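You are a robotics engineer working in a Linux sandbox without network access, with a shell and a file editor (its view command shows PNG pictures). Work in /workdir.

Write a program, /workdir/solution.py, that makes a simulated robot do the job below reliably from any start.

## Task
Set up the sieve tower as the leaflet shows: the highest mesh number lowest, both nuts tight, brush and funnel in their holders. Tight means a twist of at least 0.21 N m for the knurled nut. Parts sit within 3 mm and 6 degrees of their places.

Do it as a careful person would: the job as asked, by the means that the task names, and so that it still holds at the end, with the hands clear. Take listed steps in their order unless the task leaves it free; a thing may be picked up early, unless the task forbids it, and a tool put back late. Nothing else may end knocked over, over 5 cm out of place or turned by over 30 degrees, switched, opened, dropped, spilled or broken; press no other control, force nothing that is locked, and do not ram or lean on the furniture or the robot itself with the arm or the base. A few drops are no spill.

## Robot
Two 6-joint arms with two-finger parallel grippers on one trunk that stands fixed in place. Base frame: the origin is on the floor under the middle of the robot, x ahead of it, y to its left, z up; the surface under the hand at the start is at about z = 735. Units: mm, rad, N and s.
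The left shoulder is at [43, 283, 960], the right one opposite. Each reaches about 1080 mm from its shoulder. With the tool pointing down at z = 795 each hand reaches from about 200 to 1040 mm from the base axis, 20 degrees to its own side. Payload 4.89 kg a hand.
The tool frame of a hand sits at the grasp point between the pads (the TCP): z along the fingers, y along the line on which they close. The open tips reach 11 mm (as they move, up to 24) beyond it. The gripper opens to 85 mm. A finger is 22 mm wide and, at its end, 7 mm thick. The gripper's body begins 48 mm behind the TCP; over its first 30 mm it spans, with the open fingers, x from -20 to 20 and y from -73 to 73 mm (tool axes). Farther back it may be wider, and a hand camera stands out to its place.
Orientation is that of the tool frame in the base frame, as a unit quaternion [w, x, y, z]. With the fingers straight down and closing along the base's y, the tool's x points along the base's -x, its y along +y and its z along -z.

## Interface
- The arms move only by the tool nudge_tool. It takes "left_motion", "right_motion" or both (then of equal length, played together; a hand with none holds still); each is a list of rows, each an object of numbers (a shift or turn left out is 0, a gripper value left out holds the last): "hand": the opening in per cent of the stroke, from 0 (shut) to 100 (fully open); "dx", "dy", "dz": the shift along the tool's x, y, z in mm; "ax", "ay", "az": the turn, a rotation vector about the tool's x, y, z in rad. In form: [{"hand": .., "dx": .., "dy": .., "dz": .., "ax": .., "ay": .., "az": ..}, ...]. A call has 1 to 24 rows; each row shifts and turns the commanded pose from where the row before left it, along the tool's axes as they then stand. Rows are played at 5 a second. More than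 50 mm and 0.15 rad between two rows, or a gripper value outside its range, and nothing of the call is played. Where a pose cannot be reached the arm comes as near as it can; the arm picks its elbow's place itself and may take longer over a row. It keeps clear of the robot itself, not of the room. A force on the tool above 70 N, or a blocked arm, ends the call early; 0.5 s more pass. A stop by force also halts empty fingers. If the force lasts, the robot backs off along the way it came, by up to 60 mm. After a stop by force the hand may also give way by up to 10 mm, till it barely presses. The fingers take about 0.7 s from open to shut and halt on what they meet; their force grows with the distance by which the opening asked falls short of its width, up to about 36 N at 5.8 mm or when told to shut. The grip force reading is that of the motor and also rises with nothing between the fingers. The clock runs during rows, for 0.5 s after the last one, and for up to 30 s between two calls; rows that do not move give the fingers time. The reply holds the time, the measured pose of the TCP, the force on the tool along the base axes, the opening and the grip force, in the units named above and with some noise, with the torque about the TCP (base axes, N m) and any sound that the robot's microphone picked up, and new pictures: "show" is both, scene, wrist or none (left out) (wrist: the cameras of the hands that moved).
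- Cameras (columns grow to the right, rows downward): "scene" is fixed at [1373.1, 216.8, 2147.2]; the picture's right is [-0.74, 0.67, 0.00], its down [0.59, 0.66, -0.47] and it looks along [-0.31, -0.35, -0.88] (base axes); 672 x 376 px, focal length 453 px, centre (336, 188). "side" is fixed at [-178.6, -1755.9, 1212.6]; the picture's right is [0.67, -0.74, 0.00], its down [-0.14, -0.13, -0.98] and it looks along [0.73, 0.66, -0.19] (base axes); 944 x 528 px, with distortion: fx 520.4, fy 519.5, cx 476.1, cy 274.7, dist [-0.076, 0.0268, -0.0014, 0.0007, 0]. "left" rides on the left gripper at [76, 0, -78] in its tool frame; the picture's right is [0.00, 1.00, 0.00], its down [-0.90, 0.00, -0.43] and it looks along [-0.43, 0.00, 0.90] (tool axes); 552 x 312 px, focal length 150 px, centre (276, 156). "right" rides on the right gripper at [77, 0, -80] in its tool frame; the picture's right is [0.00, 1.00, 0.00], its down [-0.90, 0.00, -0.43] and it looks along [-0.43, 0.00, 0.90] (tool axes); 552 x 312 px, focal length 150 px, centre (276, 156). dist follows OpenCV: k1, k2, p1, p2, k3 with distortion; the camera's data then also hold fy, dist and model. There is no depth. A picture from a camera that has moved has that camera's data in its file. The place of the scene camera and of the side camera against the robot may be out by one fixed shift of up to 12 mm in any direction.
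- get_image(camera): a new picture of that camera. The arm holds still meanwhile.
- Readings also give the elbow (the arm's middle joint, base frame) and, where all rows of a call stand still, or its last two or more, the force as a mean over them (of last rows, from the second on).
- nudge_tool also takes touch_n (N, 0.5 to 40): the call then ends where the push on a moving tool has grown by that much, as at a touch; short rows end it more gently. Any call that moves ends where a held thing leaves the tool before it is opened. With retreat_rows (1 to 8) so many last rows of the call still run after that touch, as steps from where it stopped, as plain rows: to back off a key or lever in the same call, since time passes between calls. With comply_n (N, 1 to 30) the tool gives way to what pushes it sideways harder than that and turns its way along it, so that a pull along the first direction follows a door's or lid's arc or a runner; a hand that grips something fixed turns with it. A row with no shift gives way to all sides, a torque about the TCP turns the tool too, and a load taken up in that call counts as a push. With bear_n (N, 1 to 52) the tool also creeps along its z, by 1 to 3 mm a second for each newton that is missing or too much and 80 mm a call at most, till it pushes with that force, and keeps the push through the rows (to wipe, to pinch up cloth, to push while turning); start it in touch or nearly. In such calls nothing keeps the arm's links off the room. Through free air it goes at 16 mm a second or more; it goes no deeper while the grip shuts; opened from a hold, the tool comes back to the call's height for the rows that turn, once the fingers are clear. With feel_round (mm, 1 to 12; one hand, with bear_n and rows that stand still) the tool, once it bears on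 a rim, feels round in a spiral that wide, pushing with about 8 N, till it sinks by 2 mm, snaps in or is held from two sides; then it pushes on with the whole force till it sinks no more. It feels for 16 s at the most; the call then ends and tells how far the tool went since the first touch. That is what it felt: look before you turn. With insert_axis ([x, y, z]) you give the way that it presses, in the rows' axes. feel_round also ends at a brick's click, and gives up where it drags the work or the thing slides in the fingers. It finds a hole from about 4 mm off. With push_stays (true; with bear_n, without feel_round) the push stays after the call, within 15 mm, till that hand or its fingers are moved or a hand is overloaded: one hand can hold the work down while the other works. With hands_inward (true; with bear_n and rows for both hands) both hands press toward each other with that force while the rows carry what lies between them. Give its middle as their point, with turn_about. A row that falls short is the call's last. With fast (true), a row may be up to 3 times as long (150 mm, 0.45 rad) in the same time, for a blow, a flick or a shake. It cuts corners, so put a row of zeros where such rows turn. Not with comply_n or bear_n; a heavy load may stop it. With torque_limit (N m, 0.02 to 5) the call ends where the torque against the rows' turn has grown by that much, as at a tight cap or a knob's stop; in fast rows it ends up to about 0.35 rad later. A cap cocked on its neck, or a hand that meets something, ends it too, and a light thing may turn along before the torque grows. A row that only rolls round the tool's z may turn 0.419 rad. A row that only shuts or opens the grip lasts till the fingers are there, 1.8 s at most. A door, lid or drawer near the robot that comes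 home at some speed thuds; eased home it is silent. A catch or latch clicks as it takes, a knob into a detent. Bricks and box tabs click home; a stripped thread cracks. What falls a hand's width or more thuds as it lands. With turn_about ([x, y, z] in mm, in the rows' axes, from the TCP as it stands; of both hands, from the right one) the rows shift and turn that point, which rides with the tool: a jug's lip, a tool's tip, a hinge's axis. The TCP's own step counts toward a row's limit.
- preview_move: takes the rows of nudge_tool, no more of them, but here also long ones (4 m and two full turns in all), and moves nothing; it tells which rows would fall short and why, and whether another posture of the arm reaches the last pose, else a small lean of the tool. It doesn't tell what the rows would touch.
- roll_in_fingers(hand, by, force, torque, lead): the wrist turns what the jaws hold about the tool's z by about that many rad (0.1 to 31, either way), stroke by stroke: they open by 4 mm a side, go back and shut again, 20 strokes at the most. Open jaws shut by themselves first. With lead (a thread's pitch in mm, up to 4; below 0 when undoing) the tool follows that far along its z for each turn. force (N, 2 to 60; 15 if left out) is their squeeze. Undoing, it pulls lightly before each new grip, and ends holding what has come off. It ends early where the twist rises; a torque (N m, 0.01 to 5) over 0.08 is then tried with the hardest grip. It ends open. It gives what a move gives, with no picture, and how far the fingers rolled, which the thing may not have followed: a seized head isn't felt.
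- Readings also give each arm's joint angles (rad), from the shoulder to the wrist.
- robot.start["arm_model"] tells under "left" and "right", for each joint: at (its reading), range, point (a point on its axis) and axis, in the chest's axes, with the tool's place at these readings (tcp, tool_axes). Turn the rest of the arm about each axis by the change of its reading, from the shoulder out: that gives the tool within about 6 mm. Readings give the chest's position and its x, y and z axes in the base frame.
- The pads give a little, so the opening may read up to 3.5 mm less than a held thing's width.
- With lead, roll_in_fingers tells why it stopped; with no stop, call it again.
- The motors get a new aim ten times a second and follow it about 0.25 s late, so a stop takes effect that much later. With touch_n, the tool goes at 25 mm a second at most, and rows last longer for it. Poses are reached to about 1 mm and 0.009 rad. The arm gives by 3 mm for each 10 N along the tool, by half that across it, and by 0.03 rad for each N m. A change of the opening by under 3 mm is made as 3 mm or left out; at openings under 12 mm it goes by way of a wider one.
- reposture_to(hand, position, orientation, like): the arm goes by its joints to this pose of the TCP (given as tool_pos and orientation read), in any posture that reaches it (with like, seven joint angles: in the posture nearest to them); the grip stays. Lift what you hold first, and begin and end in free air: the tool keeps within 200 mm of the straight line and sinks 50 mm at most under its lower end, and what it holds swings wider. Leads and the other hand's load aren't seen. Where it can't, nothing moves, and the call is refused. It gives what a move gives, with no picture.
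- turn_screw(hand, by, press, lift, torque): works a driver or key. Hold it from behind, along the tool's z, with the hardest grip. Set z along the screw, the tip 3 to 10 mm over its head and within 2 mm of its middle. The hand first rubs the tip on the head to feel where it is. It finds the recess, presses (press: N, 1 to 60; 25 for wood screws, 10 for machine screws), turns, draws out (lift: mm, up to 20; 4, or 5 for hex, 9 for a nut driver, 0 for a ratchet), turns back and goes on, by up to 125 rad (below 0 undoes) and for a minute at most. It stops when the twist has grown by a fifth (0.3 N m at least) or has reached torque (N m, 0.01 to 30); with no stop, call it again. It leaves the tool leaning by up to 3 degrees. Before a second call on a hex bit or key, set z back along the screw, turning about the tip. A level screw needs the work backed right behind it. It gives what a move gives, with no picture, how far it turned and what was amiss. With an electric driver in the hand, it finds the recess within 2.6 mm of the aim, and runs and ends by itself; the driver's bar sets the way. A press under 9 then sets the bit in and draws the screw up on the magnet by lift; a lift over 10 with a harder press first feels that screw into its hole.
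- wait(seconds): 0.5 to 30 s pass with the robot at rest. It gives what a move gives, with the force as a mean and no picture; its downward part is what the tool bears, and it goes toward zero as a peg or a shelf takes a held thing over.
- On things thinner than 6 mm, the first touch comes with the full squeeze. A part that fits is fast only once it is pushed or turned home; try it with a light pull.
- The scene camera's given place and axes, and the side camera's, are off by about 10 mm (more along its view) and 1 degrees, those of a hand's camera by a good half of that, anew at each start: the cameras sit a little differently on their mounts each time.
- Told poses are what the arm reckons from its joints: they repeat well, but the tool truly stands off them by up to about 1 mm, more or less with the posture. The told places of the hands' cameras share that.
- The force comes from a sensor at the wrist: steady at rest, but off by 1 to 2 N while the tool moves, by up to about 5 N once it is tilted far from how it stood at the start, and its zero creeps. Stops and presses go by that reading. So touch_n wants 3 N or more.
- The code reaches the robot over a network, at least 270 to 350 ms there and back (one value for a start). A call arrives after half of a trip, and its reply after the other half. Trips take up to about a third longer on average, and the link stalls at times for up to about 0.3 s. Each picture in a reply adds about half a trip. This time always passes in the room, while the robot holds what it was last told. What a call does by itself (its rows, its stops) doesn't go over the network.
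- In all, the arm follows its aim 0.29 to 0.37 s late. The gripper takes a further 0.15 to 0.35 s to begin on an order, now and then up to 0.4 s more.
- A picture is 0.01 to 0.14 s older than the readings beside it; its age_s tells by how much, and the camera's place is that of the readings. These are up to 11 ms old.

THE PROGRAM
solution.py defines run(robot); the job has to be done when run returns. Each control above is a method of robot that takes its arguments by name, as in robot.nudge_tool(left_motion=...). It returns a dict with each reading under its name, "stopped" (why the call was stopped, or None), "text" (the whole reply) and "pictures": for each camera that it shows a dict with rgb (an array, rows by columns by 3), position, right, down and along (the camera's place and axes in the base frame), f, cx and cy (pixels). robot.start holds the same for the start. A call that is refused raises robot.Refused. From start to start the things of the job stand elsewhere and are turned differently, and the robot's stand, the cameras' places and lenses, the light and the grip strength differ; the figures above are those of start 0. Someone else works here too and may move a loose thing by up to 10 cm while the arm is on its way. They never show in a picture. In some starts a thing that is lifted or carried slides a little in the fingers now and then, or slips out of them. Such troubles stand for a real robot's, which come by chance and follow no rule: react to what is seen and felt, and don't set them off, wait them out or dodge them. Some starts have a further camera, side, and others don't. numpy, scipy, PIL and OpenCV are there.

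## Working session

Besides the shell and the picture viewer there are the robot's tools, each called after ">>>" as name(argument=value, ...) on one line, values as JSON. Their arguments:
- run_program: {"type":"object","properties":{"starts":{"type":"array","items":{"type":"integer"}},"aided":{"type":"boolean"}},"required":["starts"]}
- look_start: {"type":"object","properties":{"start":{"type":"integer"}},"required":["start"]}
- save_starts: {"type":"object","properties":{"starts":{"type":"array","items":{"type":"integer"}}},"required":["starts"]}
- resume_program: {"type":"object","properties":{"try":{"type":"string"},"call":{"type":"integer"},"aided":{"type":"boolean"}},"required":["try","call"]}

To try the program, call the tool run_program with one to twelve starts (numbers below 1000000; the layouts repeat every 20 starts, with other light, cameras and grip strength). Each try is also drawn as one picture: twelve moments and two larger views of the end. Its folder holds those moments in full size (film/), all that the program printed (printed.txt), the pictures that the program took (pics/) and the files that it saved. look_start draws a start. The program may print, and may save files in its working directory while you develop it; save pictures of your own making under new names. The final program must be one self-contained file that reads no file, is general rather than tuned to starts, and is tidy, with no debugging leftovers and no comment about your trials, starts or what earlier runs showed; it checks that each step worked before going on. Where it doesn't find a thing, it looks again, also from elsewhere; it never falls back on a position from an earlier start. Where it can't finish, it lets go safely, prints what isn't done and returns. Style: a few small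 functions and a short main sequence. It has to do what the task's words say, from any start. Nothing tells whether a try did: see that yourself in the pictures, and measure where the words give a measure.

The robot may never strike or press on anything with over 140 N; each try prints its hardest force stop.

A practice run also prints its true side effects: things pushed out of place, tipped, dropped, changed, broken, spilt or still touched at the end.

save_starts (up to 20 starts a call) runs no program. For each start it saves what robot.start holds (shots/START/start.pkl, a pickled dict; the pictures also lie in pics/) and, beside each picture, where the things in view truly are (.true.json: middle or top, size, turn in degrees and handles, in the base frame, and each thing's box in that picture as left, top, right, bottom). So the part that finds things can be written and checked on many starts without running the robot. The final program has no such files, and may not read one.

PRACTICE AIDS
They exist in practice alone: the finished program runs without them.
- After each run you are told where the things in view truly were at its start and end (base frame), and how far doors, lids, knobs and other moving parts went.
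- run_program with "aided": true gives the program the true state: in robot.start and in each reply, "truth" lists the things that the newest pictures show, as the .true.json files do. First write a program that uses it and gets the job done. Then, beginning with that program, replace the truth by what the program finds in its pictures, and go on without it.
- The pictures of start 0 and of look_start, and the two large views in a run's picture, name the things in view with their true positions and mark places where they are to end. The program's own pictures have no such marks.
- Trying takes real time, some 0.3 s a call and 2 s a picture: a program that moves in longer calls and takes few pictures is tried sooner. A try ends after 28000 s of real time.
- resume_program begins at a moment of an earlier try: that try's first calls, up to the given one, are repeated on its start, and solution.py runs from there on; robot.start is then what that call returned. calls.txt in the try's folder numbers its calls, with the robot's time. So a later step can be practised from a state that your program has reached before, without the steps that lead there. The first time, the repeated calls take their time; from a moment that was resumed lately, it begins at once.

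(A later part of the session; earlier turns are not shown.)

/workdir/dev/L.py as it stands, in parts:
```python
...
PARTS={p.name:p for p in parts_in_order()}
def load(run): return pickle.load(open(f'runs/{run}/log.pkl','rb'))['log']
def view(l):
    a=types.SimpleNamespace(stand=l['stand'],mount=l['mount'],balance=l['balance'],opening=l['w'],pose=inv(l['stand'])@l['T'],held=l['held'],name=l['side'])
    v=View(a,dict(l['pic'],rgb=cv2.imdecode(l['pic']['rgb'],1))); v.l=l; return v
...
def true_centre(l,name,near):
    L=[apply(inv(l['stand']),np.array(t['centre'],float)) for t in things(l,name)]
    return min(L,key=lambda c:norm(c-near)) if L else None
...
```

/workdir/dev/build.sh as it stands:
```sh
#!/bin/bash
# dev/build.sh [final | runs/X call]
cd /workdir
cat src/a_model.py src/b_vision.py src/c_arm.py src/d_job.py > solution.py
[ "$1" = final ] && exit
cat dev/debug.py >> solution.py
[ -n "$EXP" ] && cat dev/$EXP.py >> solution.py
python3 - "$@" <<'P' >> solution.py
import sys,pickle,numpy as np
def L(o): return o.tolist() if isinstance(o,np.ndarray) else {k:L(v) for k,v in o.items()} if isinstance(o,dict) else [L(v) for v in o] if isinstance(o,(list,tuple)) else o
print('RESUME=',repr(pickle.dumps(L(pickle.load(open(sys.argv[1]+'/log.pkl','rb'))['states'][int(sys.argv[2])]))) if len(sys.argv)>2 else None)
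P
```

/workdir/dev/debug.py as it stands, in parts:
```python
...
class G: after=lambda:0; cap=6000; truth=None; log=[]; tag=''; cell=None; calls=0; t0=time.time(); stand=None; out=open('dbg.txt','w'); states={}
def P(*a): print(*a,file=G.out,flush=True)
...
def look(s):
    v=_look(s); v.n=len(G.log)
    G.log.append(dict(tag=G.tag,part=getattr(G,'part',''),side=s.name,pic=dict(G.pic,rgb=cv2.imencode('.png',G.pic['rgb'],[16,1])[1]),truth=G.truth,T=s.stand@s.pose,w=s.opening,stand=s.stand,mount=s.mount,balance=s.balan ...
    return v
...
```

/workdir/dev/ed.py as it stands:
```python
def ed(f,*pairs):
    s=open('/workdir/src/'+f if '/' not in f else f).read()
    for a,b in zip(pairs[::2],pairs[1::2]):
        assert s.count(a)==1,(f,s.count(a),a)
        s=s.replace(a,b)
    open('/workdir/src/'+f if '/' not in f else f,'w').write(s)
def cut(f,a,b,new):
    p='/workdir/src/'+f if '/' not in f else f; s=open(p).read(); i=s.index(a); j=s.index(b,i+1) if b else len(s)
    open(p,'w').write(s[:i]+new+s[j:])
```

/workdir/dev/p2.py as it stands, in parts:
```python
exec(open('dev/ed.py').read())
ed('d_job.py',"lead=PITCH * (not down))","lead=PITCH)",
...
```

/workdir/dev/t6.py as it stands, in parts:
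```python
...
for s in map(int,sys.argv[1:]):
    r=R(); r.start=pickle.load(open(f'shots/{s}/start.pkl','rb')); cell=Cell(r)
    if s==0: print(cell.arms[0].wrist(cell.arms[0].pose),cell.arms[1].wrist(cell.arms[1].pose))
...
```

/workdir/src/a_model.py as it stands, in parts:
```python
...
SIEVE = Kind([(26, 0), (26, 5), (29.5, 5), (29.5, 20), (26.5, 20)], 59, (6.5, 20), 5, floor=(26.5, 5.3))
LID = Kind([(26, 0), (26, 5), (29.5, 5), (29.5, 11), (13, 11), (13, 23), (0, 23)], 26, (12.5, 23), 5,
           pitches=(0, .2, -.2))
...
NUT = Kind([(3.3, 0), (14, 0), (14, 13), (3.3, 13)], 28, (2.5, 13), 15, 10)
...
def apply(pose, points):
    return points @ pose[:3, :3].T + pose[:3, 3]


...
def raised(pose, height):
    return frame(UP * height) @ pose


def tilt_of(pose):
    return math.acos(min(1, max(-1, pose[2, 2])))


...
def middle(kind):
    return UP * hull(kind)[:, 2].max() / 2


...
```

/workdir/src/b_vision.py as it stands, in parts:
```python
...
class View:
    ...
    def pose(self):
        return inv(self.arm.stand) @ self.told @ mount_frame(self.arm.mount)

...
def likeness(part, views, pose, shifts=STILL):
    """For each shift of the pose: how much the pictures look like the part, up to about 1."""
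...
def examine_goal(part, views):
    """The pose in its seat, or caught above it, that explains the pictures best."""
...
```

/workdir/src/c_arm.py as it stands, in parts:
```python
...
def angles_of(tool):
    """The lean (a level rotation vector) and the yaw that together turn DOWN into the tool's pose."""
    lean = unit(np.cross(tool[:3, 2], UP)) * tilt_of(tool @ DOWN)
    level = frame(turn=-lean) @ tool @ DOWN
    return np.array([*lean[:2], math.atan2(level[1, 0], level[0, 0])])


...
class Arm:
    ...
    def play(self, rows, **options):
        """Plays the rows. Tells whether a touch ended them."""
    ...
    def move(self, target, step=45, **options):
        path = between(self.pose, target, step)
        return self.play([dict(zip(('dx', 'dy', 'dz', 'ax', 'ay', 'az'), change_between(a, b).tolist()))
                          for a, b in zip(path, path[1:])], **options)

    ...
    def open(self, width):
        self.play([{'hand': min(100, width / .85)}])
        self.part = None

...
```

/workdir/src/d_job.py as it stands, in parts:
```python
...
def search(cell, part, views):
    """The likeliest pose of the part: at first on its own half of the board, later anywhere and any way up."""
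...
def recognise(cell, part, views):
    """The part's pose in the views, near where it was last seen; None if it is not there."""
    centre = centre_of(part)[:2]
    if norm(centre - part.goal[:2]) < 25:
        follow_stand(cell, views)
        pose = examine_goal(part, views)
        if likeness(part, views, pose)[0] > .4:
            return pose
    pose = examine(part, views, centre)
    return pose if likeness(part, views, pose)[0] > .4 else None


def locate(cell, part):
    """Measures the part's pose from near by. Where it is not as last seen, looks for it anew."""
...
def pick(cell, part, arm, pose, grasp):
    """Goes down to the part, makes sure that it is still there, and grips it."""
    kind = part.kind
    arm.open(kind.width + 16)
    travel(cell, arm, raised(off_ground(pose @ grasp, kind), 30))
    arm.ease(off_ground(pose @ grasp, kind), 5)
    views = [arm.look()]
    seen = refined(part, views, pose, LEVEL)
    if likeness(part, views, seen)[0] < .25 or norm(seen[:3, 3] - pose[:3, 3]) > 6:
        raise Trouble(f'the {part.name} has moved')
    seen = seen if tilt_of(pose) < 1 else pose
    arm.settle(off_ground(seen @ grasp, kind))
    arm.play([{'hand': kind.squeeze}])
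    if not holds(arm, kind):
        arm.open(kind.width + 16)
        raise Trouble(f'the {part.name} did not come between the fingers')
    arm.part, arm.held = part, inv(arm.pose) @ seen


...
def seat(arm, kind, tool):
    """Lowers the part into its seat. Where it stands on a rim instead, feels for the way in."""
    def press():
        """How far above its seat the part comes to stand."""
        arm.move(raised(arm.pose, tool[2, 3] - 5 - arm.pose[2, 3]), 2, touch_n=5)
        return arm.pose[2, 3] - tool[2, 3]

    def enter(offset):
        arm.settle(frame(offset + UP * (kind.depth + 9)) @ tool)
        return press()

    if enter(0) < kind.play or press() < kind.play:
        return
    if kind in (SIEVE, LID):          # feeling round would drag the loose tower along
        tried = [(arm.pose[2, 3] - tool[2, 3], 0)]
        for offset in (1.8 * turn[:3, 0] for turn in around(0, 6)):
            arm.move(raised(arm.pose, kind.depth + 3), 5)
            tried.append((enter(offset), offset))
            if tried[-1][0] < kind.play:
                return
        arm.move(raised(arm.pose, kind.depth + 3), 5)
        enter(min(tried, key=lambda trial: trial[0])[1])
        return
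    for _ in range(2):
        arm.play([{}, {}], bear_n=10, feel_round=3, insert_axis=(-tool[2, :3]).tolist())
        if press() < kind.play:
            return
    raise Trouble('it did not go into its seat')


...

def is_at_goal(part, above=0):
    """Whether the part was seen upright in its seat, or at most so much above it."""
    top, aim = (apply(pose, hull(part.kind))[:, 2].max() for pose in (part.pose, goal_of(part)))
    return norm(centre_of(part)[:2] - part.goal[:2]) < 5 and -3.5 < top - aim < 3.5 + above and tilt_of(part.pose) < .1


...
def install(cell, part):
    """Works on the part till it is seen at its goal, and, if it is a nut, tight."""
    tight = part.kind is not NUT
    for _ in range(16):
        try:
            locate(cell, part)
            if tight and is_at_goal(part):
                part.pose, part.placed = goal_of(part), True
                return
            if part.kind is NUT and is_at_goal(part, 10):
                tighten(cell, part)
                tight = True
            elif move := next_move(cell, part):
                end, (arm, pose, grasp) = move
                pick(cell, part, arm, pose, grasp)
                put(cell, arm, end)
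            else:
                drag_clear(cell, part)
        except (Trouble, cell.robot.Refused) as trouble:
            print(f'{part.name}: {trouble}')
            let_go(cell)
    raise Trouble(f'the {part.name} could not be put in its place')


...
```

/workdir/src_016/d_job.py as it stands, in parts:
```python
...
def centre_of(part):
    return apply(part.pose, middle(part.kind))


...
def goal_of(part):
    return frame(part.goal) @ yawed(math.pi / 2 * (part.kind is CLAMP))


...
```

```bash
cd /workdir; cat > dev/u8.py <<'E'
exec(open('dev/L.py').read())
np.set_printoptions(precision=1,suppress=True,linewidth=190,sign=' ')
import re,glob
for run in sys.argv[1:]:
    L=load(run); print(run); done=set(); D=open(f'runs/{run}/dbg.txt').read()
    last=[n for n,l in enumerate(L) if l['tag']=='measure_hold' and l['part']=='lid'][0]; W=[view(L[last+1]),view(L[last+2])]
    for n,l in enumerate(L[:last+1]):
        if l['tag']=='measure_hold' and L[n+1]['tag']=='close_views' and l['part'] not in done:
            done.add(l['part']); V=[view(L[n+1]),view(L[n+2])]; part=PARTS[l['part']]; p=examine_goal(part,V); c=apply(p,middle(part.kind)); R=(inv(l['stand'])@l['T'])[:3,:3]
            m=re.search(r'hold %d w (\S+) change \[([^\]]*)\].*\n(?:.*STOP.*\n)*.*seated \w+ (\d+).*\[([^\]]*)\] F'%n,D)
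            print('  ',part.name[:9].ljust(9),l['side'][0],'yaw %4.0f'%np.degrees(angles_of(inv(l['stand'])@l['T'])[2]),'off',c[:2],'in tool',(np.r_[c[:2],0]@R)[:2],'held',l['held'][:2,3],'chg',np.array(m[2].split(),float)[[0,2]],'n',m[3],'true',true_centre(L[n+1],part.name,c)[:2])
E
export OMP_NUM_THREADS=1; (python3 dev/u8.py 016_start0 016_start14 016_start7 > /tmp/a.txt 2>&1 &  python3 dev/u8.py 015_start4 016_start13 016_start16 > /tmp/b.txt 2>&1; wait); cat /tmp/a.txt /tmp/b.txt
```

```text
016_start0
   catch pan l yaw   45 off [-0.1 -0.3] in tool [ 0.3 -0.1] held [-0.1  0.8] chg [-0.3  1.3] n 1 true [ 0.5  0.9]
   sieve 325 l yaw   45 off [ 1.4  0.9] in tool [-1.6 -0.3] held [ 0.2  0. ] chg [ 0.2 -0.4] n 1 true [ 0.5  0.9]
   sieve 200 l yaw  -46 off [ 1.1 -0.7] in tool [-1.2  0.3] held [ 0.  -0.2] chg [-0.7  0.2] n 1 true [ 1.5 -1.1]
   sieve 150 l yaw  -45 off [ 2.1 -0.3] in tool [-1.7  1.3] held [ 0.7 -0.8] chg [-0.7  1.2] n 7 true [ 2.5 -0.1]
   sieve 100 l yaw  -45 off [ 1.8 -2.5] in tool [-3.1 -0.4] held [ 0.   0.5] chg [-0.9  2.1] n 32 true [ 1.5 -3.1]
   sieve 80  l yaw   45 off [ 2.   1.1] in tool [-2.2 -0.7] held [ 0.1  0. ] chg [ 0.1  0.7] n 7 true [ 2.5  0.9]
   sieve 60  l yaw   45 off [ 0.6  1.6] in tool [-1.5  0.7] held [-0.4 -0.1] chg [ 0.5 -0.1] n 1 true [ 0.5  0.9]
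   sieve 40  l yaw   45 off [ 0.4 -0.7] in tool [ 0.2 -0.8] held [-0.8  0.3] chg [ 1.2 -1.3] n 1 true [ 0.5 -1.1]
   lid       r yaw   45 off [ 0.4  0.8] in tool [-0.8  0.3] held [-0.2 -1.2] chg [ 0.  -0.2] n 1 true [-0.  2.]
016_start14
   catch pan l yaw   45 off [-0.6 -0.6] in tool [ 0.8 -0. ] held [ 0.3 -0. ] chg [ 0.4 -0.9] n 2 true [-0.6  1. ]
   sieve 325 l yaw   45 off [ 1.4 -0.4] in tool [-0.7 -1.3] held [-0.8  0.4] chg [-0.2 -0.2] n 1 true [ 0.4 -0. ]
   sieve 200 l yaw  -45 off [ 0.9 -0.2] in tool [-0.8  0.5] held [ 0.1 -0.7] chg [-0.2 -0.1] n 1 true [ 0.4  1. ]
   sieve 150 l yaw   45 off [ 1.1 -1.2] in tool [ 0.1 -1.7] held [ 0.4  0.8] chg [ 0.3 -0.1] n 1 true [ 0.4 -0. ]
   sieve 100 l yaw   45 off [ 2.2 -0.5] in tool [-1.2 -1.9] held [ 0.3  0.5] chg [-0.8  1.3] n 1 true [ 1.4 -0. ]
   sieve 80  l yaw   45 off [ 2.  -0.4] in tool [-1.2 -1.7] held [ 0.4  0.3] chg [-0.6 -0.1] n 1 true [ 1.4 -0. ]
   sieve 60  l yaw   45 off [ 1.8 -0.3] in tool [-1.  -1.5] held [-1.1  0.3] chg [-0.8  0.1] n 1 true [ 1.4 -0. ]
   sieve 40  l yaw   45 off [ 1.8 -0.6] in tool [-0.9 -1.7] held [ 0.6  0.5] chg [-0. -0.] n 1 true [ 1.4 -0. ]
   lid       r yaw   45 off [ 0.1  0.3] in tool [-0.3  0.1] held [-0.4 -0.7] chg [-0.3 -0. ] n 1 true [ 0.3  0.8]
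016_start7
   catch pan l yaw  -45 off [ 1. -0.] in tool [-0.7  0.7] held [ 0.3 -1. ] chg [ 0.   0.3] n 4 true [ 0.8  0.9]
   sieve 325 l yaw  -45 off [ 1.  -0.6] in tool [-1.1  0.3] held [ 0.2  0.1] chg [ 0.1  2. ] n 1 true [-0.2 -0.1]
   sieve 200 l yaw   45 off [ 0.5 -1.3] in tool [ 0.6 -1.3] held [-0.2  0.4] chg [-0.1  0.2] n 1 true [-0.2 -0.1]
   sieve 150 l yaw   45 off [-0.5 -2.2] in tool [ 1.9 -1.2] held [ 0.8  0.3] chg [ 0.1 -0.3] n 1 true [-0.2 -1.1]
   sieve 100 l yaw   45 off [ 0.7 -1. ] in tool [ 0.2 -1.2] held [-0.4  0.6] chg [-0.1  0.5] n 1 true [ 0.8 -0.1]
   sieve 80  r yaw   45 off [-0.1 -0.7] in tool [ 0.5 -0.4] held [-0.3  0.2] chg [ 0.4 -0.2] n 1 true [ 0.6 -0.3]
   sieve 60  l yaw   45 off [ 0.8 -1. ] in tool [ 0.2 -1.3] held [-0.2  0.1] chg [-0.3  0. ] n 1 true [ 0.8 -0.1]
   sieve 40  l yaw   45 off [ 0.8 -0.7] in tool [-0.1 -1.1] held [-0.1 -0.1] chg [-0.4  1.5] n 1 true [ 0.8 -0.1]
   lid       l yaw   45 off [ 2.3 -1.4] in tool [-0.7 -2.6] held [-0.3  0.9] chg [-0.6  1.1] n 1 true [ 1.8 -0.1]
015_start4
   catch pan l yaw   45 off [-0.2 -0.1] in tool [ 0.2  0.1] held [ 0.6  0.3] chg [-0.1  0.3] n 1 true [ 1.3  0.6]
   sieve 325 l yaw  -45 off [ 0.4 -0.1] in tool [-0.4  0.2] held [-0.4 -0.3] chg [ 1.5 -1.4] n 1 true [ 1.3  0.6]
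   sieve 200 l yaw  -45 off [-0.2 -1.3] in tool [-0.8 -1.1] held [ 0.8  0.3] chg [ 0.3  0.4] n 1 true [ 1.3 -0.4]
   sieve 150 l yaw   45 off [-0.6 -0.1] in tool [ 0.5  0.4] held [-0.   0.5] chg [ 0.7 -0.3] n 1 true [ 1.3  0.6]
   sieve 100 l yaw  -46 off [-0.4 -0.6] in tool [-0.2 -0.7] held [-0.4 -0.3] chg [ 0.9 -0.6] n 1 true [ 0.3 -0.4]
   sieve 80  l yaw  -45 off [-0.  -0.8] in tool [-0.5 -0.6] held [ 0.4 -0.8] chg [ 0.3 -0.4] n 1 true [ 1.3 -0.4]
   sieve 60  l yaw   44 off [ 0.4 -0.6] in tool [ 0.1 -0.7] held [ 0.1  0.6] chg [ 0.3 -0.7] n 1 true [ 2.3 -0.4]
   sieve 40  l yaw   45 off [ 0.4  0.5] in tool [-0.6  0.1] held [ 0.   0.1] chg [ 0.1 -0.2] n 1 true [ 2.3  0.6]
   lid       r yaw   45 off [ 0.1  0.5] in tool [-0.5  0.3] held [ 0.3 -0.1] chg [ 0.1 -0.7] n 1 true [-0.9  0.4]
016_start13
   catch pan l yaw   45 off [-0.6  0.3] in tool [ 0.2  0.6] held [-0.6  0.3] chg [ 1.2 -1.3] n 4 true [-2.7  1.2]
   sieve 325 l yaw  -45 off [ 0.4  0.1] in tool [-0.2  0.4] held [ 0.3 -0.7] chg [ 0.8 -0.7] n 1 true [-0.7  0.2]
   sieve 200 l yaw  -46 off [-0.3 -0.7] in tool [-0.3 -0.7] held [-0.   0.2] chg [ 0.2  0.5] n 1 true [-1.7  0.2]
   sieve 150 l yaw   45 off [ 0.6 -1.2] in tool [ 0.5 -1.3] held [-0.1  0.4] chg [-0.  -0.5] n 1 true [-0.7  0.2]
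   sieve 100 l yaw  -45 off [ 0.5 -0.7] in tool [-0.8 -0.2] held [ 0.4  0.2] chg [ 0.6 -0.3] n 1 true [-0.7  0.2]
   sieve 80  r yaw   44 off [ 1.3 -0.4] in tool [-0.7 -1.2] held [ 0.3  0.8] chg [ 1.4  0.2] n 1 true [ 0.9 -1.1]
   sieve 60  l yaw   45 off [ 1.5 -0. ] in tool [-1.  -1.1] held [ 0.2  0.2] chg [-0.9  0.4] n 1 true [ 0.3  1.2]
   sieve 40  l yaw   45 off [ 0.5 -0.1] in tool [-0.2 -0.4] held [ 0.2 -0. ] chg [-0.3 -0.1] n 1 true [-0.7  0.2]
   lid       r yaw  -45 off [ 0.4 -0.3] in tool [-0.5  0.1] held [ 0.2  0.1] chg [-0.5 -0.4] n 1 true [-0.1 -0.1]
016_start16
   catch pan l yaw   45 off [ 0.3 -0.7] in tool [ 0.3 -0.7] held [-0.6  0.3] chg [-0.1 -0.3] n 1 true [-0.2 -0.6]
   sieve 325 l yaw   45 off [-0.1 -0.4] in tool [ 0.4 -0.2] held [-0.9  0.3] chg [ 1.3  1.1] n 1 true [-0.2 -0.6]
   sieve 200 l yaw   45 off [ 0.6  0.9] in tool [-1.1  0.2] held [ 0.  -0.3] chg [-0.7  0.5] n 1 true [ 0.8  1.4]
   sieve 150 l yaw  -45 off [ 0.2 -0.7] in tool [-0.6 -0.4] held [ 0.1 -0.2] chg [ 0.8 -0.8] n 1 true [-0.2 -0.6]
   sieve 100 l yaw   45 off [ 0.9 -0.2] in tool [-0.5 -0.8] held [-0.7  0.3] chg [-0.6 -0.4] n 1 true [ 0.8  0.4]
   sieve 80  l yaw  -46 off [ 0.7 -0.1] in tool [-0.6  0.4] held [-0.  -0.7] chg [ 0.3 -0.1] n 1 true [ 0.8  0.4]
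   sieve 60  l yaw   45 off [ 0.6 -0.5] in tool [-0.  -0.8] held [ 0.5  0.3] chg [ 0.2 -0.5] n 1 true [ 0.8 -0.6]
   sieve 40  l yaw   46 off [ 0.2 -1. ] in tool [ 0.6 -0.9] held [ 0.4 -0. ] chg [ 1.3  1.4] n 1 true [-0.2 -0.6]
   lid       l yaw  -45 off [ 0.  -0.9] in tool [-0.7 -0.6] held [ 0.3  0.3] chg [ 0.  -0.7] n 1 true [-0.2 -0.6]
```

```bash
cd /workdir; cat > dev/p3.py <<'E'
exec(open('dev/ed.py').read())
ed('d_job.py',
'''    arm.part, arm.held = part, inv(arm.pose) @ seen
''','''    arm.part, arm.held = part, inv(grasp)
    arm.held[:3, 3] = (inv(arm.pose) @ seen)[:3, 3] * [1, 0, 1]       # the pads centre and square it
''',
'''        if likeness(part, views, pose)[0] > .4:
            return pose
''','''        if likeness(part, views, pose)[0] > .43:
            return pose
''',
"(1.8 * turn[:3, 0] for","(1.5 * turn[:3, 0] for",
'''def is_at_goal(part, above=0):
    """Whether the part was seen upright in its seat, or at most so much above it."""
''','''def is_at_goal(part, above=0, aside=4):
    """Whether the part was seen upright in its seat, or at most so much above it and aside."""
''',
"    return norm(centre_of(part)[:2] - part.goal[:2]) < 5 and -3.5 < top - aim < 3.5 + above and tilt_of(part.pose) < .1\n",
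"    return (norm(centre_of(part)[:2] - part.goal[:2]) < aside and -3.5 < top - aim < 3.5 + above\n            and tilt_of(part.pose) < .1)\n",
'''    for _ in range(16):
        try:
            locate(cell, part)
            if tight and is_at_goal(part):
''','''    for attempt in range(16):
        aside = 2.1 + attempt / 10 if part.kind in (SIEVE, LID) else 4      # the play of the tower's joints adds up
        try:
            locate(cell, part)
            if tight and is_at_goal(part, 0, aside):
''')
E
python3 dev/p3.py
cat > dev/exp1.py <<'E'

import glob
KEYS=__KEYS__
_install=install
def which(): return min(KEYS,key=lambda k:norm(np.subtract(KEYS[k],G.start['right_tool_pos']+G.start['left_tool_pos'])))
class Done(Exception): pass
def install(cell,part):
    s=which(); want={16:['clamp bar','funnel'],7:['right nut','left nut'],4:['right nut'],3:['catch pan','sieve 325','funnel'],13:['clamp bar','right buffer','left buffer'],9:['clamp bar','funnel']}[s]
    if part.name in want:
        try: _install(cell,part)
        except Done: part.placed=True
_seat=seat
def seat(arm,kind,tool):
    if kind is not NUT: return _seat(arm,kind,tool)
    z=lambda:round(arm.pose[2,3]-tool[2,3],1)
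    _seat(arm,kind,tool); P('  EXP after seat',z())
    arm.move(raised(arm.pose,-10),2,touch_n=5); P('  EXP after press',z(),arm.reply[arm.name+'_ft_force'])
    arm.play([{}, {}], bear_n=10, feel_round=3, insert_axis=(-tool[2, :3]).tolist()); P('  EXP after feel',z(),arm.reply['stopped'],arm.reply[arm.name+'_ft_force'])
    arm.move(raised(arm.pose,-10),2,touch_n=5); P('  EXP after press',z())
    p=arm.part; arm.open(44); arm.move(raised(arm.pose,60),20); arm.look(); P('  EXP truth',[t for t in G.truth if 'nut' in t['name']] if isinstance(G.truth,list) else [t for t in G.truth['things'] if 'nut' in t['name']]); p.pose=goal_of(p); raise Done
E
python3 - <<'E'
import pickle
K={s:(lambda d:list(d['right_tool_pos'])+list(d['left_tool_pos']))(pickle.load(open(f'shots/{s}/start.pkl','rb'))) for s in (16,7,4,3,13,9)}
print(K); s=open('dev/exp1.py').read().replace('__KEYS__',repr(K)); open('dev/exp1.py','w').write(s)
E
EXP=exp1 dev/build.sh; export OMP_NUM_THREADS=1; python3 dev/t6.py 7 16 2>&1 | cut -c1-900 & python3 dev/t6.py 13 17 11 2>&1 | cut -c1-900; wait
```

```text
{16: [585.4, -266.9, 1102.2, 649.7, 246.6, 1096.5], 7: [540.3, -147.8, 1095.9, 559.4, 394.7, 1024.4], 4: [667.3, -265.0, 1010.5, 639.7, 332.1, 998.4], 3: [605.6, -52.6, 1005.5, 494.2, 371.5, 1100.8], 13: [648.6, -150.6, 1043.0, 600.6, 286.8, 1095.8], 9: [569.9, -298.8, 1039.8, 695.3, 303.2, 1029.9]}
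7 [476.  98.] 11 catch pan l(0,0|0)>(0,45|5); 325 l(0,0|1)>(0,45|7); 200 l(34,-15|4)>(34,90|10) r(0,-0|1)>(0,45|7); 150 l(0,0|1)>(0,45|6); 100 l(0,0|1)>(0,45|6); 80 l(34,0|5)>(34,90|10) r(0,-0|1)>(0,45|6); 60 l(0,0|1)>(0,45|3); 40 l(0,0|1)>(0,45|3); lid l(0,45|1)>(0,45|2); clamp bar r(0,24|7)>(0,90|4); right buffer r(0,0|3)>(0,90|5); left buffer r(11,45|9)>(11,-105|9) l(0,15|7)>(0,90|5); right nut r(0,0|6)>(0,0|1); left nut r(0,-0|4)>(51,97|24) r(20,80|8)>(57,105|14) l(0,15|6)>(0,0|1); funnel r(29,0|3)>(29,0|3); brush r(29,0|7)>(29,0|7)
16 [526.  48.] 7 catch pan l(0,0|0)>(0,45|5); 325 l(0,0|1)>(0,45|7); 200 l(0,0|1)>(0,45|7); 150 l(0,0|1)>(0,45|6); 100 l(0,0|0)>(0,45|6); 80 l(0,0|0)>(0,45|6); 60 l(0,0|1)>(0,45|3); 40 l(0,0|1)>(0,45|3); lid r(25,-0|3)>(0,-0|0) l(0,-0|0)>(0,45|2); clamp bar FAIL[-220. -235.  740.]; right buffer r(0,0|3)>(0,0|1); left buffer r(0,0|6)>(0,0|1); right nut r(0,-30|3)>(0,0|1); left nut r(0,0|6)>(0,0|1); funnel r(29,0|3)>(29,0|3); brush r(29,0|7)>(29,0|7)
13 [526.  98.] 10 catch pan l(0,0|0)>(0,45|5); 325 l(0,0|1)>(0,45|7); 200 l(0,0|1)>(0,45|7); 150 l(0,0|1)>(0,45|6); 100 l(0,0|0)>(0,45|6); 80 l(3,-90|2)>(23,-0|3) l(0,-0|1)>(0,45|6); 60 l(0,0|1)>(0,45|3); 40 l(0,0|1)>(0,45|3); lid r(0,0|0)>(0,45|2); clamp bar r(34,89|13)>(34,90|12) l(0,90|8)>(0,90|4); right buffer r(11,0|8)>(11,-0|8) l(0,-0|6)>(0,90|5); left buffer r(33,-0|11)>(17,-0|11) l(6,-0|2)>(34,-0|10) l(0,-0|6)>(0,90|5); right nut r(0,0|3)>(0,0|1); left nut r(0,45|4)>(0,0|1); funnel r(29,60|4)>(29,0|3); brush r(29,0|7)>(29,0|7)
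17 [526.  48.] 8 catch pan r(0,45|1)>(0,45|5); 325 l(0,0|1)>(0,45|7); 200 l(0,0|1)>(0,45|7); 150 l(0,0|1)>(0,45|6); 100 l(0,0|1)>(0,45|6); 80 l(0,0|0)>(0,45|6); 60 l(0,0|1)>(0,45|3); 40 l(0,0|1)>(0,45|3); lid r(0,0|0)>(0,45|2); clamp bar r(0,-77|7)>(0,90|4); right buffer r(0,0|3)>(0,90|5); left buffer r(33,-0|11)>(17,-0|11) l(6,-0|2)>(34,-0|10) l(0,-0|6)>(0,90|5); right nut r(23,0|9)>(23,45|9) l(0,-0|5)>(0,0|1); left nut r(0,0|6)>(0,0|1); funnel r(29,60|4)>(29,0|3); brush r(29,0|7)>(29,0|7)
11 [826.  48.] 8 catch pan l(0,0|0)>(0,45|5); 325 l(11,-45|2)>(11,-0|2) l(0,-0|1)>(0,45|7); 200 l(0,0|1)>(0,45|7); 150 l(0,0|1)>(0,45|6); 100 l(0,0|1)>(0,45|6); 80 l(11,45|2)>(11,-0|2) l(0,-0|1)>(0,45|6); 60 l(0,0|1)>(0,45|3); 40 l(0,0|1)>(0,45|3); lid r(11,0|1)>(11,45|4); clamp bar r(0,77|7)>(0,90|8) l(0,90|8)>(0,90|4); right buffer r(0,30|9)>(0,90|5); left buffer r(0,30|9)>(0,-0|6) l(0,-0|6)>(0,90|5); right nut r(0,-15|6)>(0,0|1); left nut r(9,-0|1)>(34,75|11) l(0,-0|5)>(0,0|1); funnel r(29,60|4)>(29,0|3); brush r(29,0|7)>(29,0|7)
```

>>> run_program(starts=[16,7,4,3,13,9], aided=true)

```text
start 16: the program ran to its end; ended at 460 s after 223 calls; force stops 0; side effects: none; picture: runs/017_start16/film.png
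truly, at the start (base frame, mm): catch pan middle [367.0, 189.0, 759.0], turned -36.0 degrees; purple sieve middle [476.0, 300.0, 757.0], turned -76.0 degrees; blue sieve middle [627.0, 315.0, 757.0], turned 109.0 degrees; teal sieve middle [380.0, 300.0, 757.0], turned -85.0 degrees; green sieve middle [486.0, 421.0, 757.0], turned 19.0 degrees; yellow sieve middle [393.0, 440.0, 757.0], turned -174.0 degrees; orange sieve middle [572.0, 208.0, 757.0], turned -85.0 degrees; red sieve middle [476.0, 208.0, 757.0], turned -76.0 degrees; sieve lid middle [317.0, 1.0, 756.0], turned 48.0 degrees; clamp bar middle [306.0, -187.0, 740.0], turned -92.0 degrees; rubber buffer middle [426.0, -347.0, 753.0], turned 33.0 degrees; rubber buffer middle [362.0, -279.0, 753.0], turned 43.0 degrees; sieve brush middle [530.0, -257.0, 795.0], turned -90.0 degrees; powder funnel middle [495.0, -113.0, 780.0], turned -152.0 degrees; knurled nut middle [343.0, -328.0, 753.0], turned -104.0 degrees; knurled nut middle [403.0, -121.0, 753.0], turned -175.0 degrees
truly, at the end (base frame, mm): catch pan middle [367.0, 189.0, 759.0], turned -36.0 degrees; purple sieve middle [476.0, 300.0, 757.0], turned -76.0 degrees; blue sieve middle [627.0, 315.0, 757.0], turned 109.0 degrees; teal sieve middle [380.0, 300.0, 757.0], turned -85.0 degrees; green sieve middle [486.0, 421.0, 757.0], turned 19.0 degrees; yellow sieve middle [393.0, 440.0, 757.0], turned -174.0 degrees; orange sieve middle [572.0, 208.0, 757.0], turned -85.0 degrees; red sieve middle [476.0, 208.0, 757.0], turned -76.0 degrees; sieve lid middle [317.0, 1.0, 756.0], turned 48.0 degrees; clamp bar middle [527.0, 48.0, 918.0], turned -90.0 degrees; rubber buffer middle [426.0, -347.0, 753.0], turned 33.0 degrees; rubber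 buffer middle [362.0, -279.0, 753.0], turned 43.0 degrees; sieve brush middle [530.0, -257.0, 795.0], turned -90.0 degrees; powder funnel middle [470.0, -18.0, 796.0], turned -152.0 degrees; knurled nut middle [343.0, -328.0, 753.0], turned -104.0 degrees; knurled nut middle [403.0, -121.0, 753.0], turned -175.0 degrees
Not done: catch pan, sieve 325, sieve 200, sieve 150, sieve 100, sieve 80, sieve 60, sieve 40, lid, right buffer, left buffer, right nut, left nut, brush

start 7: the program ran to its end; ended at 933 s after 408 calls; force stops 0; side effects: none; picture: runs/017_start7/film.png
truly, at the start (base frame, mm): catch pan middle [296.0, 266.0, 759.0], turned 47.0 degrees; purple sieve middle [426.0, 350.0, 757.0], turned -76.0 degrees; blue sieve middle [327.0, 493.0, 757.0], turned -12.0 degrees; teal sieve middle [520.0, 451.0, 757.0], turned 99.0 degrees; green sieve middle [426.0, 442.0, 757.0], turned -76.0 degrees; yellow sieve middle [301.0, 378.0, 757.0], turned -131.0 degrees; orange sieve middle [522.0, 258.0, 757.0], turned -85.0 degrees; red sieve middle [426.0, 258.0, 757.0], turned -76.0 degrees; sieve lid middle [282.0, 149.0, 758.0], turned -51.0 degrees; clamp bar middle [454.0, -91.0, 752.0], turned 24.0 degrees; rubber buffer middle [419.0, -286.0, 753.0], turned -64.0 degrees; rubber buffer middle [467.0, -248.0, 753.0], turned -54.0 degrees; sieve brush middle [480.0, -207.0, 795.0], turned -90.0 degrees; powder funnel middle [281.0, 60.0, 780.0], turned 123.0 degrees; knurled nut middle [323.0, -271.0, 753.0], turned 24.0 degrees; knurled nut middle [260.0, -208.0, 748.0], turned 96.0 degrees
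truly, at the end (base frame, mm): catch pan middle [296.0, 266.0, 759.0], turned 47.0 degrees; purple sieve middle [426.0, 350.0, 757.0], turned -76.0 degrees; blue sieve middle [327.0, 493.0, 757.0], turned -12.0 degrees; teal sieve middle [520.0, 451.0, 757.0], turned 99.0 degrees; green sieve middle [426.0, 442.0, 757.0], turned -76.0 degrees; yellow sieve middle [301.0, 378.0, 757.0], turned -131.0 degrees; orange sieve middle [522.0, 258.0, 757.0], turned -85.0 degrees; red sieve middle [426.0, 258.0, 757.0], turned -76.0 degrees; sieve lid middle [282.0, 149.0, 758.0], turned -51.0 degrees; clamp bar middle [454.0, -91.0, 752.0], turned 24.0 degrees; rubber buffer middle [419.0, -286.0, 753.0], turned -64.0 degrees; rubber buffer middle [467.0, -248.0, 753.0], turned -54.0 degrees; sieve brush middle [480.0, -207.0, 795.0], turned -90.0 degrees; powder funnel middle [281.0, 60.0, 780.0], turned 123.0 degrees; knurled nut middle [476.0, 28.0, 949.0], turned 22.0 degrees; knurled nut middle [330.0, 91.0, 753.0], turned 173.0 degrees
left nut: the left nut has moved
left nut: the left nut has moved
left nut: the left nut has moved
left nut: the left nut has moved
left nut: the left nut has moved
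left nut: the left nut has moved
left nut: the left nut has moved
left nut: the left nut has moved
left nut: the left nut has moved
left nut: the left nut has moved
left nut: the left nut has moved
left nut: the left nut has moved
left nut: the left nut has moved
left nut: the left nut has moved
left nut: the left nut has moved
Stopped: the left nut could not be put in its place
Not done: catch pan, sieve 325, sieve 200, sieve 150, sieve 100, sieve 80, sieve 60, sieve 40, lid, clamp bar, right buffer, left buffer, left nut, funnel, brush

start 4: the program ran to its end; ended at 293 s after 149 calls; force stops 0; side effects: none; picture: runs/017_start4/film.png
truly, at the start (base frame, mm): catch pan middle [399.0, 215.0, 759.0], turned -78.0 degrees; purple sieve middle [476.0, 300.0, 757.0], turned -76.0 degrees; blue sieve middle [580.0, 349.0, 757.0], turned -17.0 degrees; teal sieve middle [380.0, 300.0, 757.0], turned -85.0 degrees; green sieve middle [476.0, 392.0, 757.0], turned -76.0 degrees; yellow sieve middle [386.0, 379.0, 757.0], turned 5.0 degrees; orange sieve middle [572.0, 208.0, 757.0], turned -85.0 degrees; red sieve middle [372.0, 120.0, 757.0], turned -80.0 degrees; sieve lid middle [326.0, -53.0, 758.0], turned -67.0 degrees; clamp bar middle [456.0, -145.0, 752.0], turned -162.0 degrees; rubber buffer middle [379.0, -295.0, 753.0], turned 13.0 degrees; rubber buffer middle [582.0, -168.0, 753.0], turned 59.0 degrees; sieve brush middle [530.0, -257.0, 795.0], turned -90.0 degrees; powder funnel middle [603.0, -102.0, 780.0], turned -90.0 degrees; knurled nut middle [557.0, -302.0, 753.0], turned 133.0 degrees; knurled nut middle [365.0, -230.0, 753.0], turned 0.0 degrees
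truly, at the end (base frame, mm): catch pan middle [399.0, 215.0, 759.0], turned -78.0 degrees; purple sieve middle [476.0, 300.0, 757.0], turned -76.0 degrees; blue sieve middle [580.0, 349.0, 757.0], turned -17.0 degrees; teal sieve middle [380.0, 300.0, 757.0], turned -85.0 degrees; green sieve middle [476.0, 392.0, 757.0], turned -76.0 degrees; yellow sieve middle [386.0, 379.0, 757.0], turned 5.0 degrees; orange sieve middle [572.0, 208.0, 757.0], turned -85.0 degrees; red sieve middle [372.0, 120.0, 757.0], turned -80.0 degrees; sieve lid middle [326.0, -53.0, 758.0], turned -67.0 degrees; clamp bar middle [456.0, -145.0, 752.0], turned -162.0 degrees; rubber buffer middle [379.0, -295.0, 753.0], turned 13.0 degrees; rubber buffer middle [582.0, -168.0, 753.0], turned 59.0 degrees; sieve brush middle [530.0, -257.0, 795.0], turned -90.0 degrees; powder funnel middle [603.0, -102.0, 780.0], turned -90.0 degrees; knurled nut middle [557.0, -302.0, 753.0], turned 133.0 degrees; knurled nut middle [526.0, -24.0, 949.0], turned -23.0 degrees
Not done: catch pan, sieve 325, sieve 200, sieve 150, sieve 100, sieve 80, sieve 60, sieve 40, lid, clamp bar, right buffer, left buffer, left nut, funnel, brush

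start 3: the program ran to its end; ended at 527 s after 262 calls; force stops 0; side effects: none; picture: runs/017_start3/film.png
truly, at the start (base frame, mm): catch pan middle [437.0, 276.0, 759.0], turned 101.0 degrees; purple sieve middle [601.0, 400.0, 757.0], turned -96.0 degrees; blue sieve middle [365.0, 499.0, 754.0], turned 37.0 degrees; teal sieve middle [397.0, 376.0, 757.0], turned -72.0 degrees; green sieve middle [567.0, 533.0, 757.0], turned 120.0 degrees; yellow sieve middle [471.0, 490.0, 757.0], turned 126.0 degrees; orange sieve middle [653.0, 300.0, 757.0], turned 154.0 degrees; red sieve middle [526.0, 308.0, 757.0], turned -76.0 degrees; sieve lid middle [385.0, 76.0, 758.0], turned -118.0 degrees; clamp bar middle [517.0, -54.0, 752.0], turned -103.0 degrees; rubber buffer middle [427.0, -202.0, 753.0], turned 117.0 degrees; rubber buffer middle [563.0, -226.0, 753.0], turned -104.0 degrees; sieve brush middle [580.0, -157.0, 795.0], turned -90.0 degrees; powder funnel middle [633.0, -4.0, 780.0], turned -124.0 degrees; knurled nut middle [402.0, -28.0, 753.0], turned -12.0 degrees; knurled nut middle [450.0, -105.0, 753.0], turned -40.0 degrees
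truly, at the end (base frame, mm): catch pan middle [576.0, 148.0, 776.0], turned 57.0 degrees; purple sieve middle [576.0, 148.0, 794.0], turned -50.0 degrees; blue sieve middle [365.0, 499.0, 754.0], turned 37.0 degrees; teal sieve middle [397.0, 376.0, 757.0], turned -72.0 degrees; green sieve middle [567.0, 533.0, 757.0], turned 120.0 degrees; yellow sieve middle [471.0, 490.0, 757.0], turned 126.0 degrees; orange sieve middle [653.0, 300.0, 757.0], turned 155.0 degrees; red sieve middle [526.0, 308.0, 757.0], turned -76.0 degrees; sieve lid middle [385.0, 76.0, 758.0], turned -118.0 degrees; clamp bar middle [517.0, -54.0, 752.0], turned -103.0 degrees; rubber buffer middle [427.0, -202.0, 753.0], turned 117.0 degrees; rubber buffer middle [563.0, -226.0, 753.0], turned -104.0 degrees; sieve brush middle [580.0, -157.0, 795.0], turned -90.0 degrees; powder funnel middle [519.0, 82.0, 796.0], turned -179.0 degrees; knurled nut middle [402.0, -28.0, 753.0], turned -12.0 degrees; knurled nut middle [450.0, -105.0, 753.0], turned -40.0 degrees
Not done: sieve 200, sieve 150, sieve 100, sieve 80, sieve 60, sieve 40, lid, clamp bar, right buffer, left buffer, right nut, left nut, brush

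start 13: the program ran to its end; ended at 1108 s after 491 calls; force stops 0; side effects: none; picture: runs/017_start13/film.png
truly, at the start (base frame, mm): catch pan middle [377.0, 237.0, 759.0], turned -94.0 degrees; purple sieve middle [617.0, 446.0, 757.0], turned 153.0 degrees; blue sieve middle [508.0, 339.0, 757.0], turned -89.0 degrees; teal sieve middle [355.0, 333.0, 757.0], turned 75.0 degrees; green sieve middle [520.0, 481.0, 757.0], turned 31.0 degrees; yellow sieve middle [377.0, 505.0, 755.0], turned -170.0 degrees; orange sieve middle [600.0, 253.0, 757.0], turned 134.0 degrees; red sieve middle [453.0, 264.0, 757.0], turned -177.0 degrees; sieve lid middle [472.0, -55.0, 758.0], turned 167.0 degrees; clamp bar middle [581.0, -195.0, 752.0], turned 89.0 degrees; rubber buffer middle [485.0, -224.0, 753.0], turned 168.0 degrees; rubber buffer middle [313.0, -147.0, 745.0], turned -89.0 degrees; sieve brush middle [530.0, -207.0, 795.0], turned -90.0 degrees; powder funnel middle [603.0, -52.0, 780.0], turned -90.0 degrees; knurled nut middle [454.0, -297.0, 753.0], turned -118.0 degrees; knurled nut middle [328.0, -272.0, 753.0], turned 140.0 degrees
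truly, at the end (base frame, mm): catch pan middle [377.0, 237.0, 759.0], turned -94.0 degrees; purple sieve middle [617.0, 446.0, 757.0], turned 153.0 degrees; blue sieve middle [508.0, 339.0, 757.0], turned -89.0 degrees; teal sieve middle [355.0, 333.0, 757.0], turned 75.0 degrees; green sieve middle [520.0, 481.0, 757.0], turned 31.0 degrees; yellow sieve middle [377.0, 506.0, 754.0], turned -170.0 degrees; orange sieve middle [600.0, 253.0, 757.0], turned 134.0 degrees; red sieve middle [453.0, 264.0, 757.0], turned -177.0 degrees; sieve lid middle [472.0, -55.0, 758.0], turned 167.0 degrees; clamp bar middle [526.0, 98.0, 918.0], turned 90.0 degrees; rubber buffer middle [526.0, 27.0, 929.0], turned -112.0 degrees; rubber buffer middle [313.0, -147.0, 745.0], turned -89.0 degrees; sieve brush middle [530.0, -207.0, 795.0], turned -90.0 degrees; powder funnel middle [603.0, -52.0, 780.0], turned -90.0 degrees; knurled nut middle [454.0, -297.0, 753.0], turned -118.0 degrees; knurled nut middle [328.0, -272.0, 753.0], turned 140.0 degrees
left buffer: something is in the way
left buffer: something is in the way
left buffer: something is in the way
left buffer: something is in the way
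left buffer: something is in the way
left buffer: something is in the way
left buffer: something is in the way
left buffer: something is in the way
left buffer: something is in the way
left buffer: something is in the way
left buffer: something is in the way
left buffer: the left buffer has moved
left buffer: something is in the way
left buffer: something is in the way
left buffer: something is in the way
left buffer: something is in the way
Stopped: the left buffer could not be put in its place
Not done: catch pan, sieve 325, sieve 200, sieve 150, sieve 100, sieve 80, sieve 60, sieve 40, lid, left buffer, right nut, left nut, funnel, brush

start 9: the program ran to its end; ended at 402 s after 210 calls; force stops 0; side effects: none; picture: runs/017_start9/film.png
truly, at the start (base frame, mm): catch pan middle [450.0, 175.0, 759.0], turned 18.0 degrees; purple sieve middle [576.0, 300.0, 757.0], turned -76.0 degrees; blue sieve middle [696.0, 292.0, 757.0], turned 80.0 degrees; teal sieve middle [684.0, 382.0, 757.0], turned -148.0 degrees; green sieve middle [574.0, 433.0, 757.0], turned 99.0 degrees; yellow sieve middle [486.0, 428.0, 757.0], turned 164.0 degrees; orange sieve middle [492.0, 3.0, 757.0], turned -105.0 degrees; red sieve middle [576.0, 208.0, 757.0], turned -76.0 degrees; sieve lid middle [449.0, -98.0, 758.0], turned -144.0 degrees; clamp bar middle [708.0, -305.0, 752.0], turned -77.0 degrees; rubber buffer middle [615.0, -324.0, 753.0], turned 104.0 degrees; rubber buffer middle [520.0, -250.0, 753.0], turned 4.0 degrees; sieve brush middle [630.0, -257.0, 795.0], turned -90.0 degrees; powder funnel middle [554.0, -102.0, 780.0], turned -96.0 degrees; knurled nut middle [435.0, -211.0, 753.0], turned 14.0 degrees; knurled nut middle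 [667.0, -158.0, 753.0], turned -27.0 degrees
truly, at the end (base frame, mm): catch pan middle [450.0, 175.0, 759.0], turned 19.0 degrees; purple sieve middle [576.0, 300.0, 757.0], turned -76.0 degrees; blue sieve middle [696.0, 292.0, 757.0], turned 80.0 degrees; teal sieve middle [684.0, 382.0, 757.0], turned -148.0 degrees; green sieve middle [574.0, 433.0, 757.0], turned 99.0 degrees; yellow sieve middle [486.0, 428.0, 757.0], turned 164.0 degrees; orange sieve middle [492.0, 3.0, 757.0], turned -105.0 degrees; red sieve middle [576.0, 208.0, 757.0], turned -76.0 degrees; sieve lid middle [449.0, -98.0, 758.0], turned -144.0 degrees; clamp bar middle [626.0, 48.0, 918.0], turned 90.0 degrees; rubber buffer middle [615.0, -324.0, 753.0], turned 104.0 degrees; rubber buffer middle [520.0, -250.0, 753.0], turned 3.0 degrees; sieve brush middle [630.0, -257.0, 795.0], turned -90.0 degrees; powder funnel middle [570.0, -18.0, 796.0], turned -96.0 degrees; knurled nut middle [435.0, -211.0, 753.0], turned 14.0 degrees; knurled nut middle [667.0, -158.0, 753.0], turned -26.0 degrees
Not done: catch pan, sieve 325, sieve 200, sieve 150, sieve 100, sieve 80, sieve 60, sieve 40, lid, right buffer, left buffer, right nut, left nut, brush
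```

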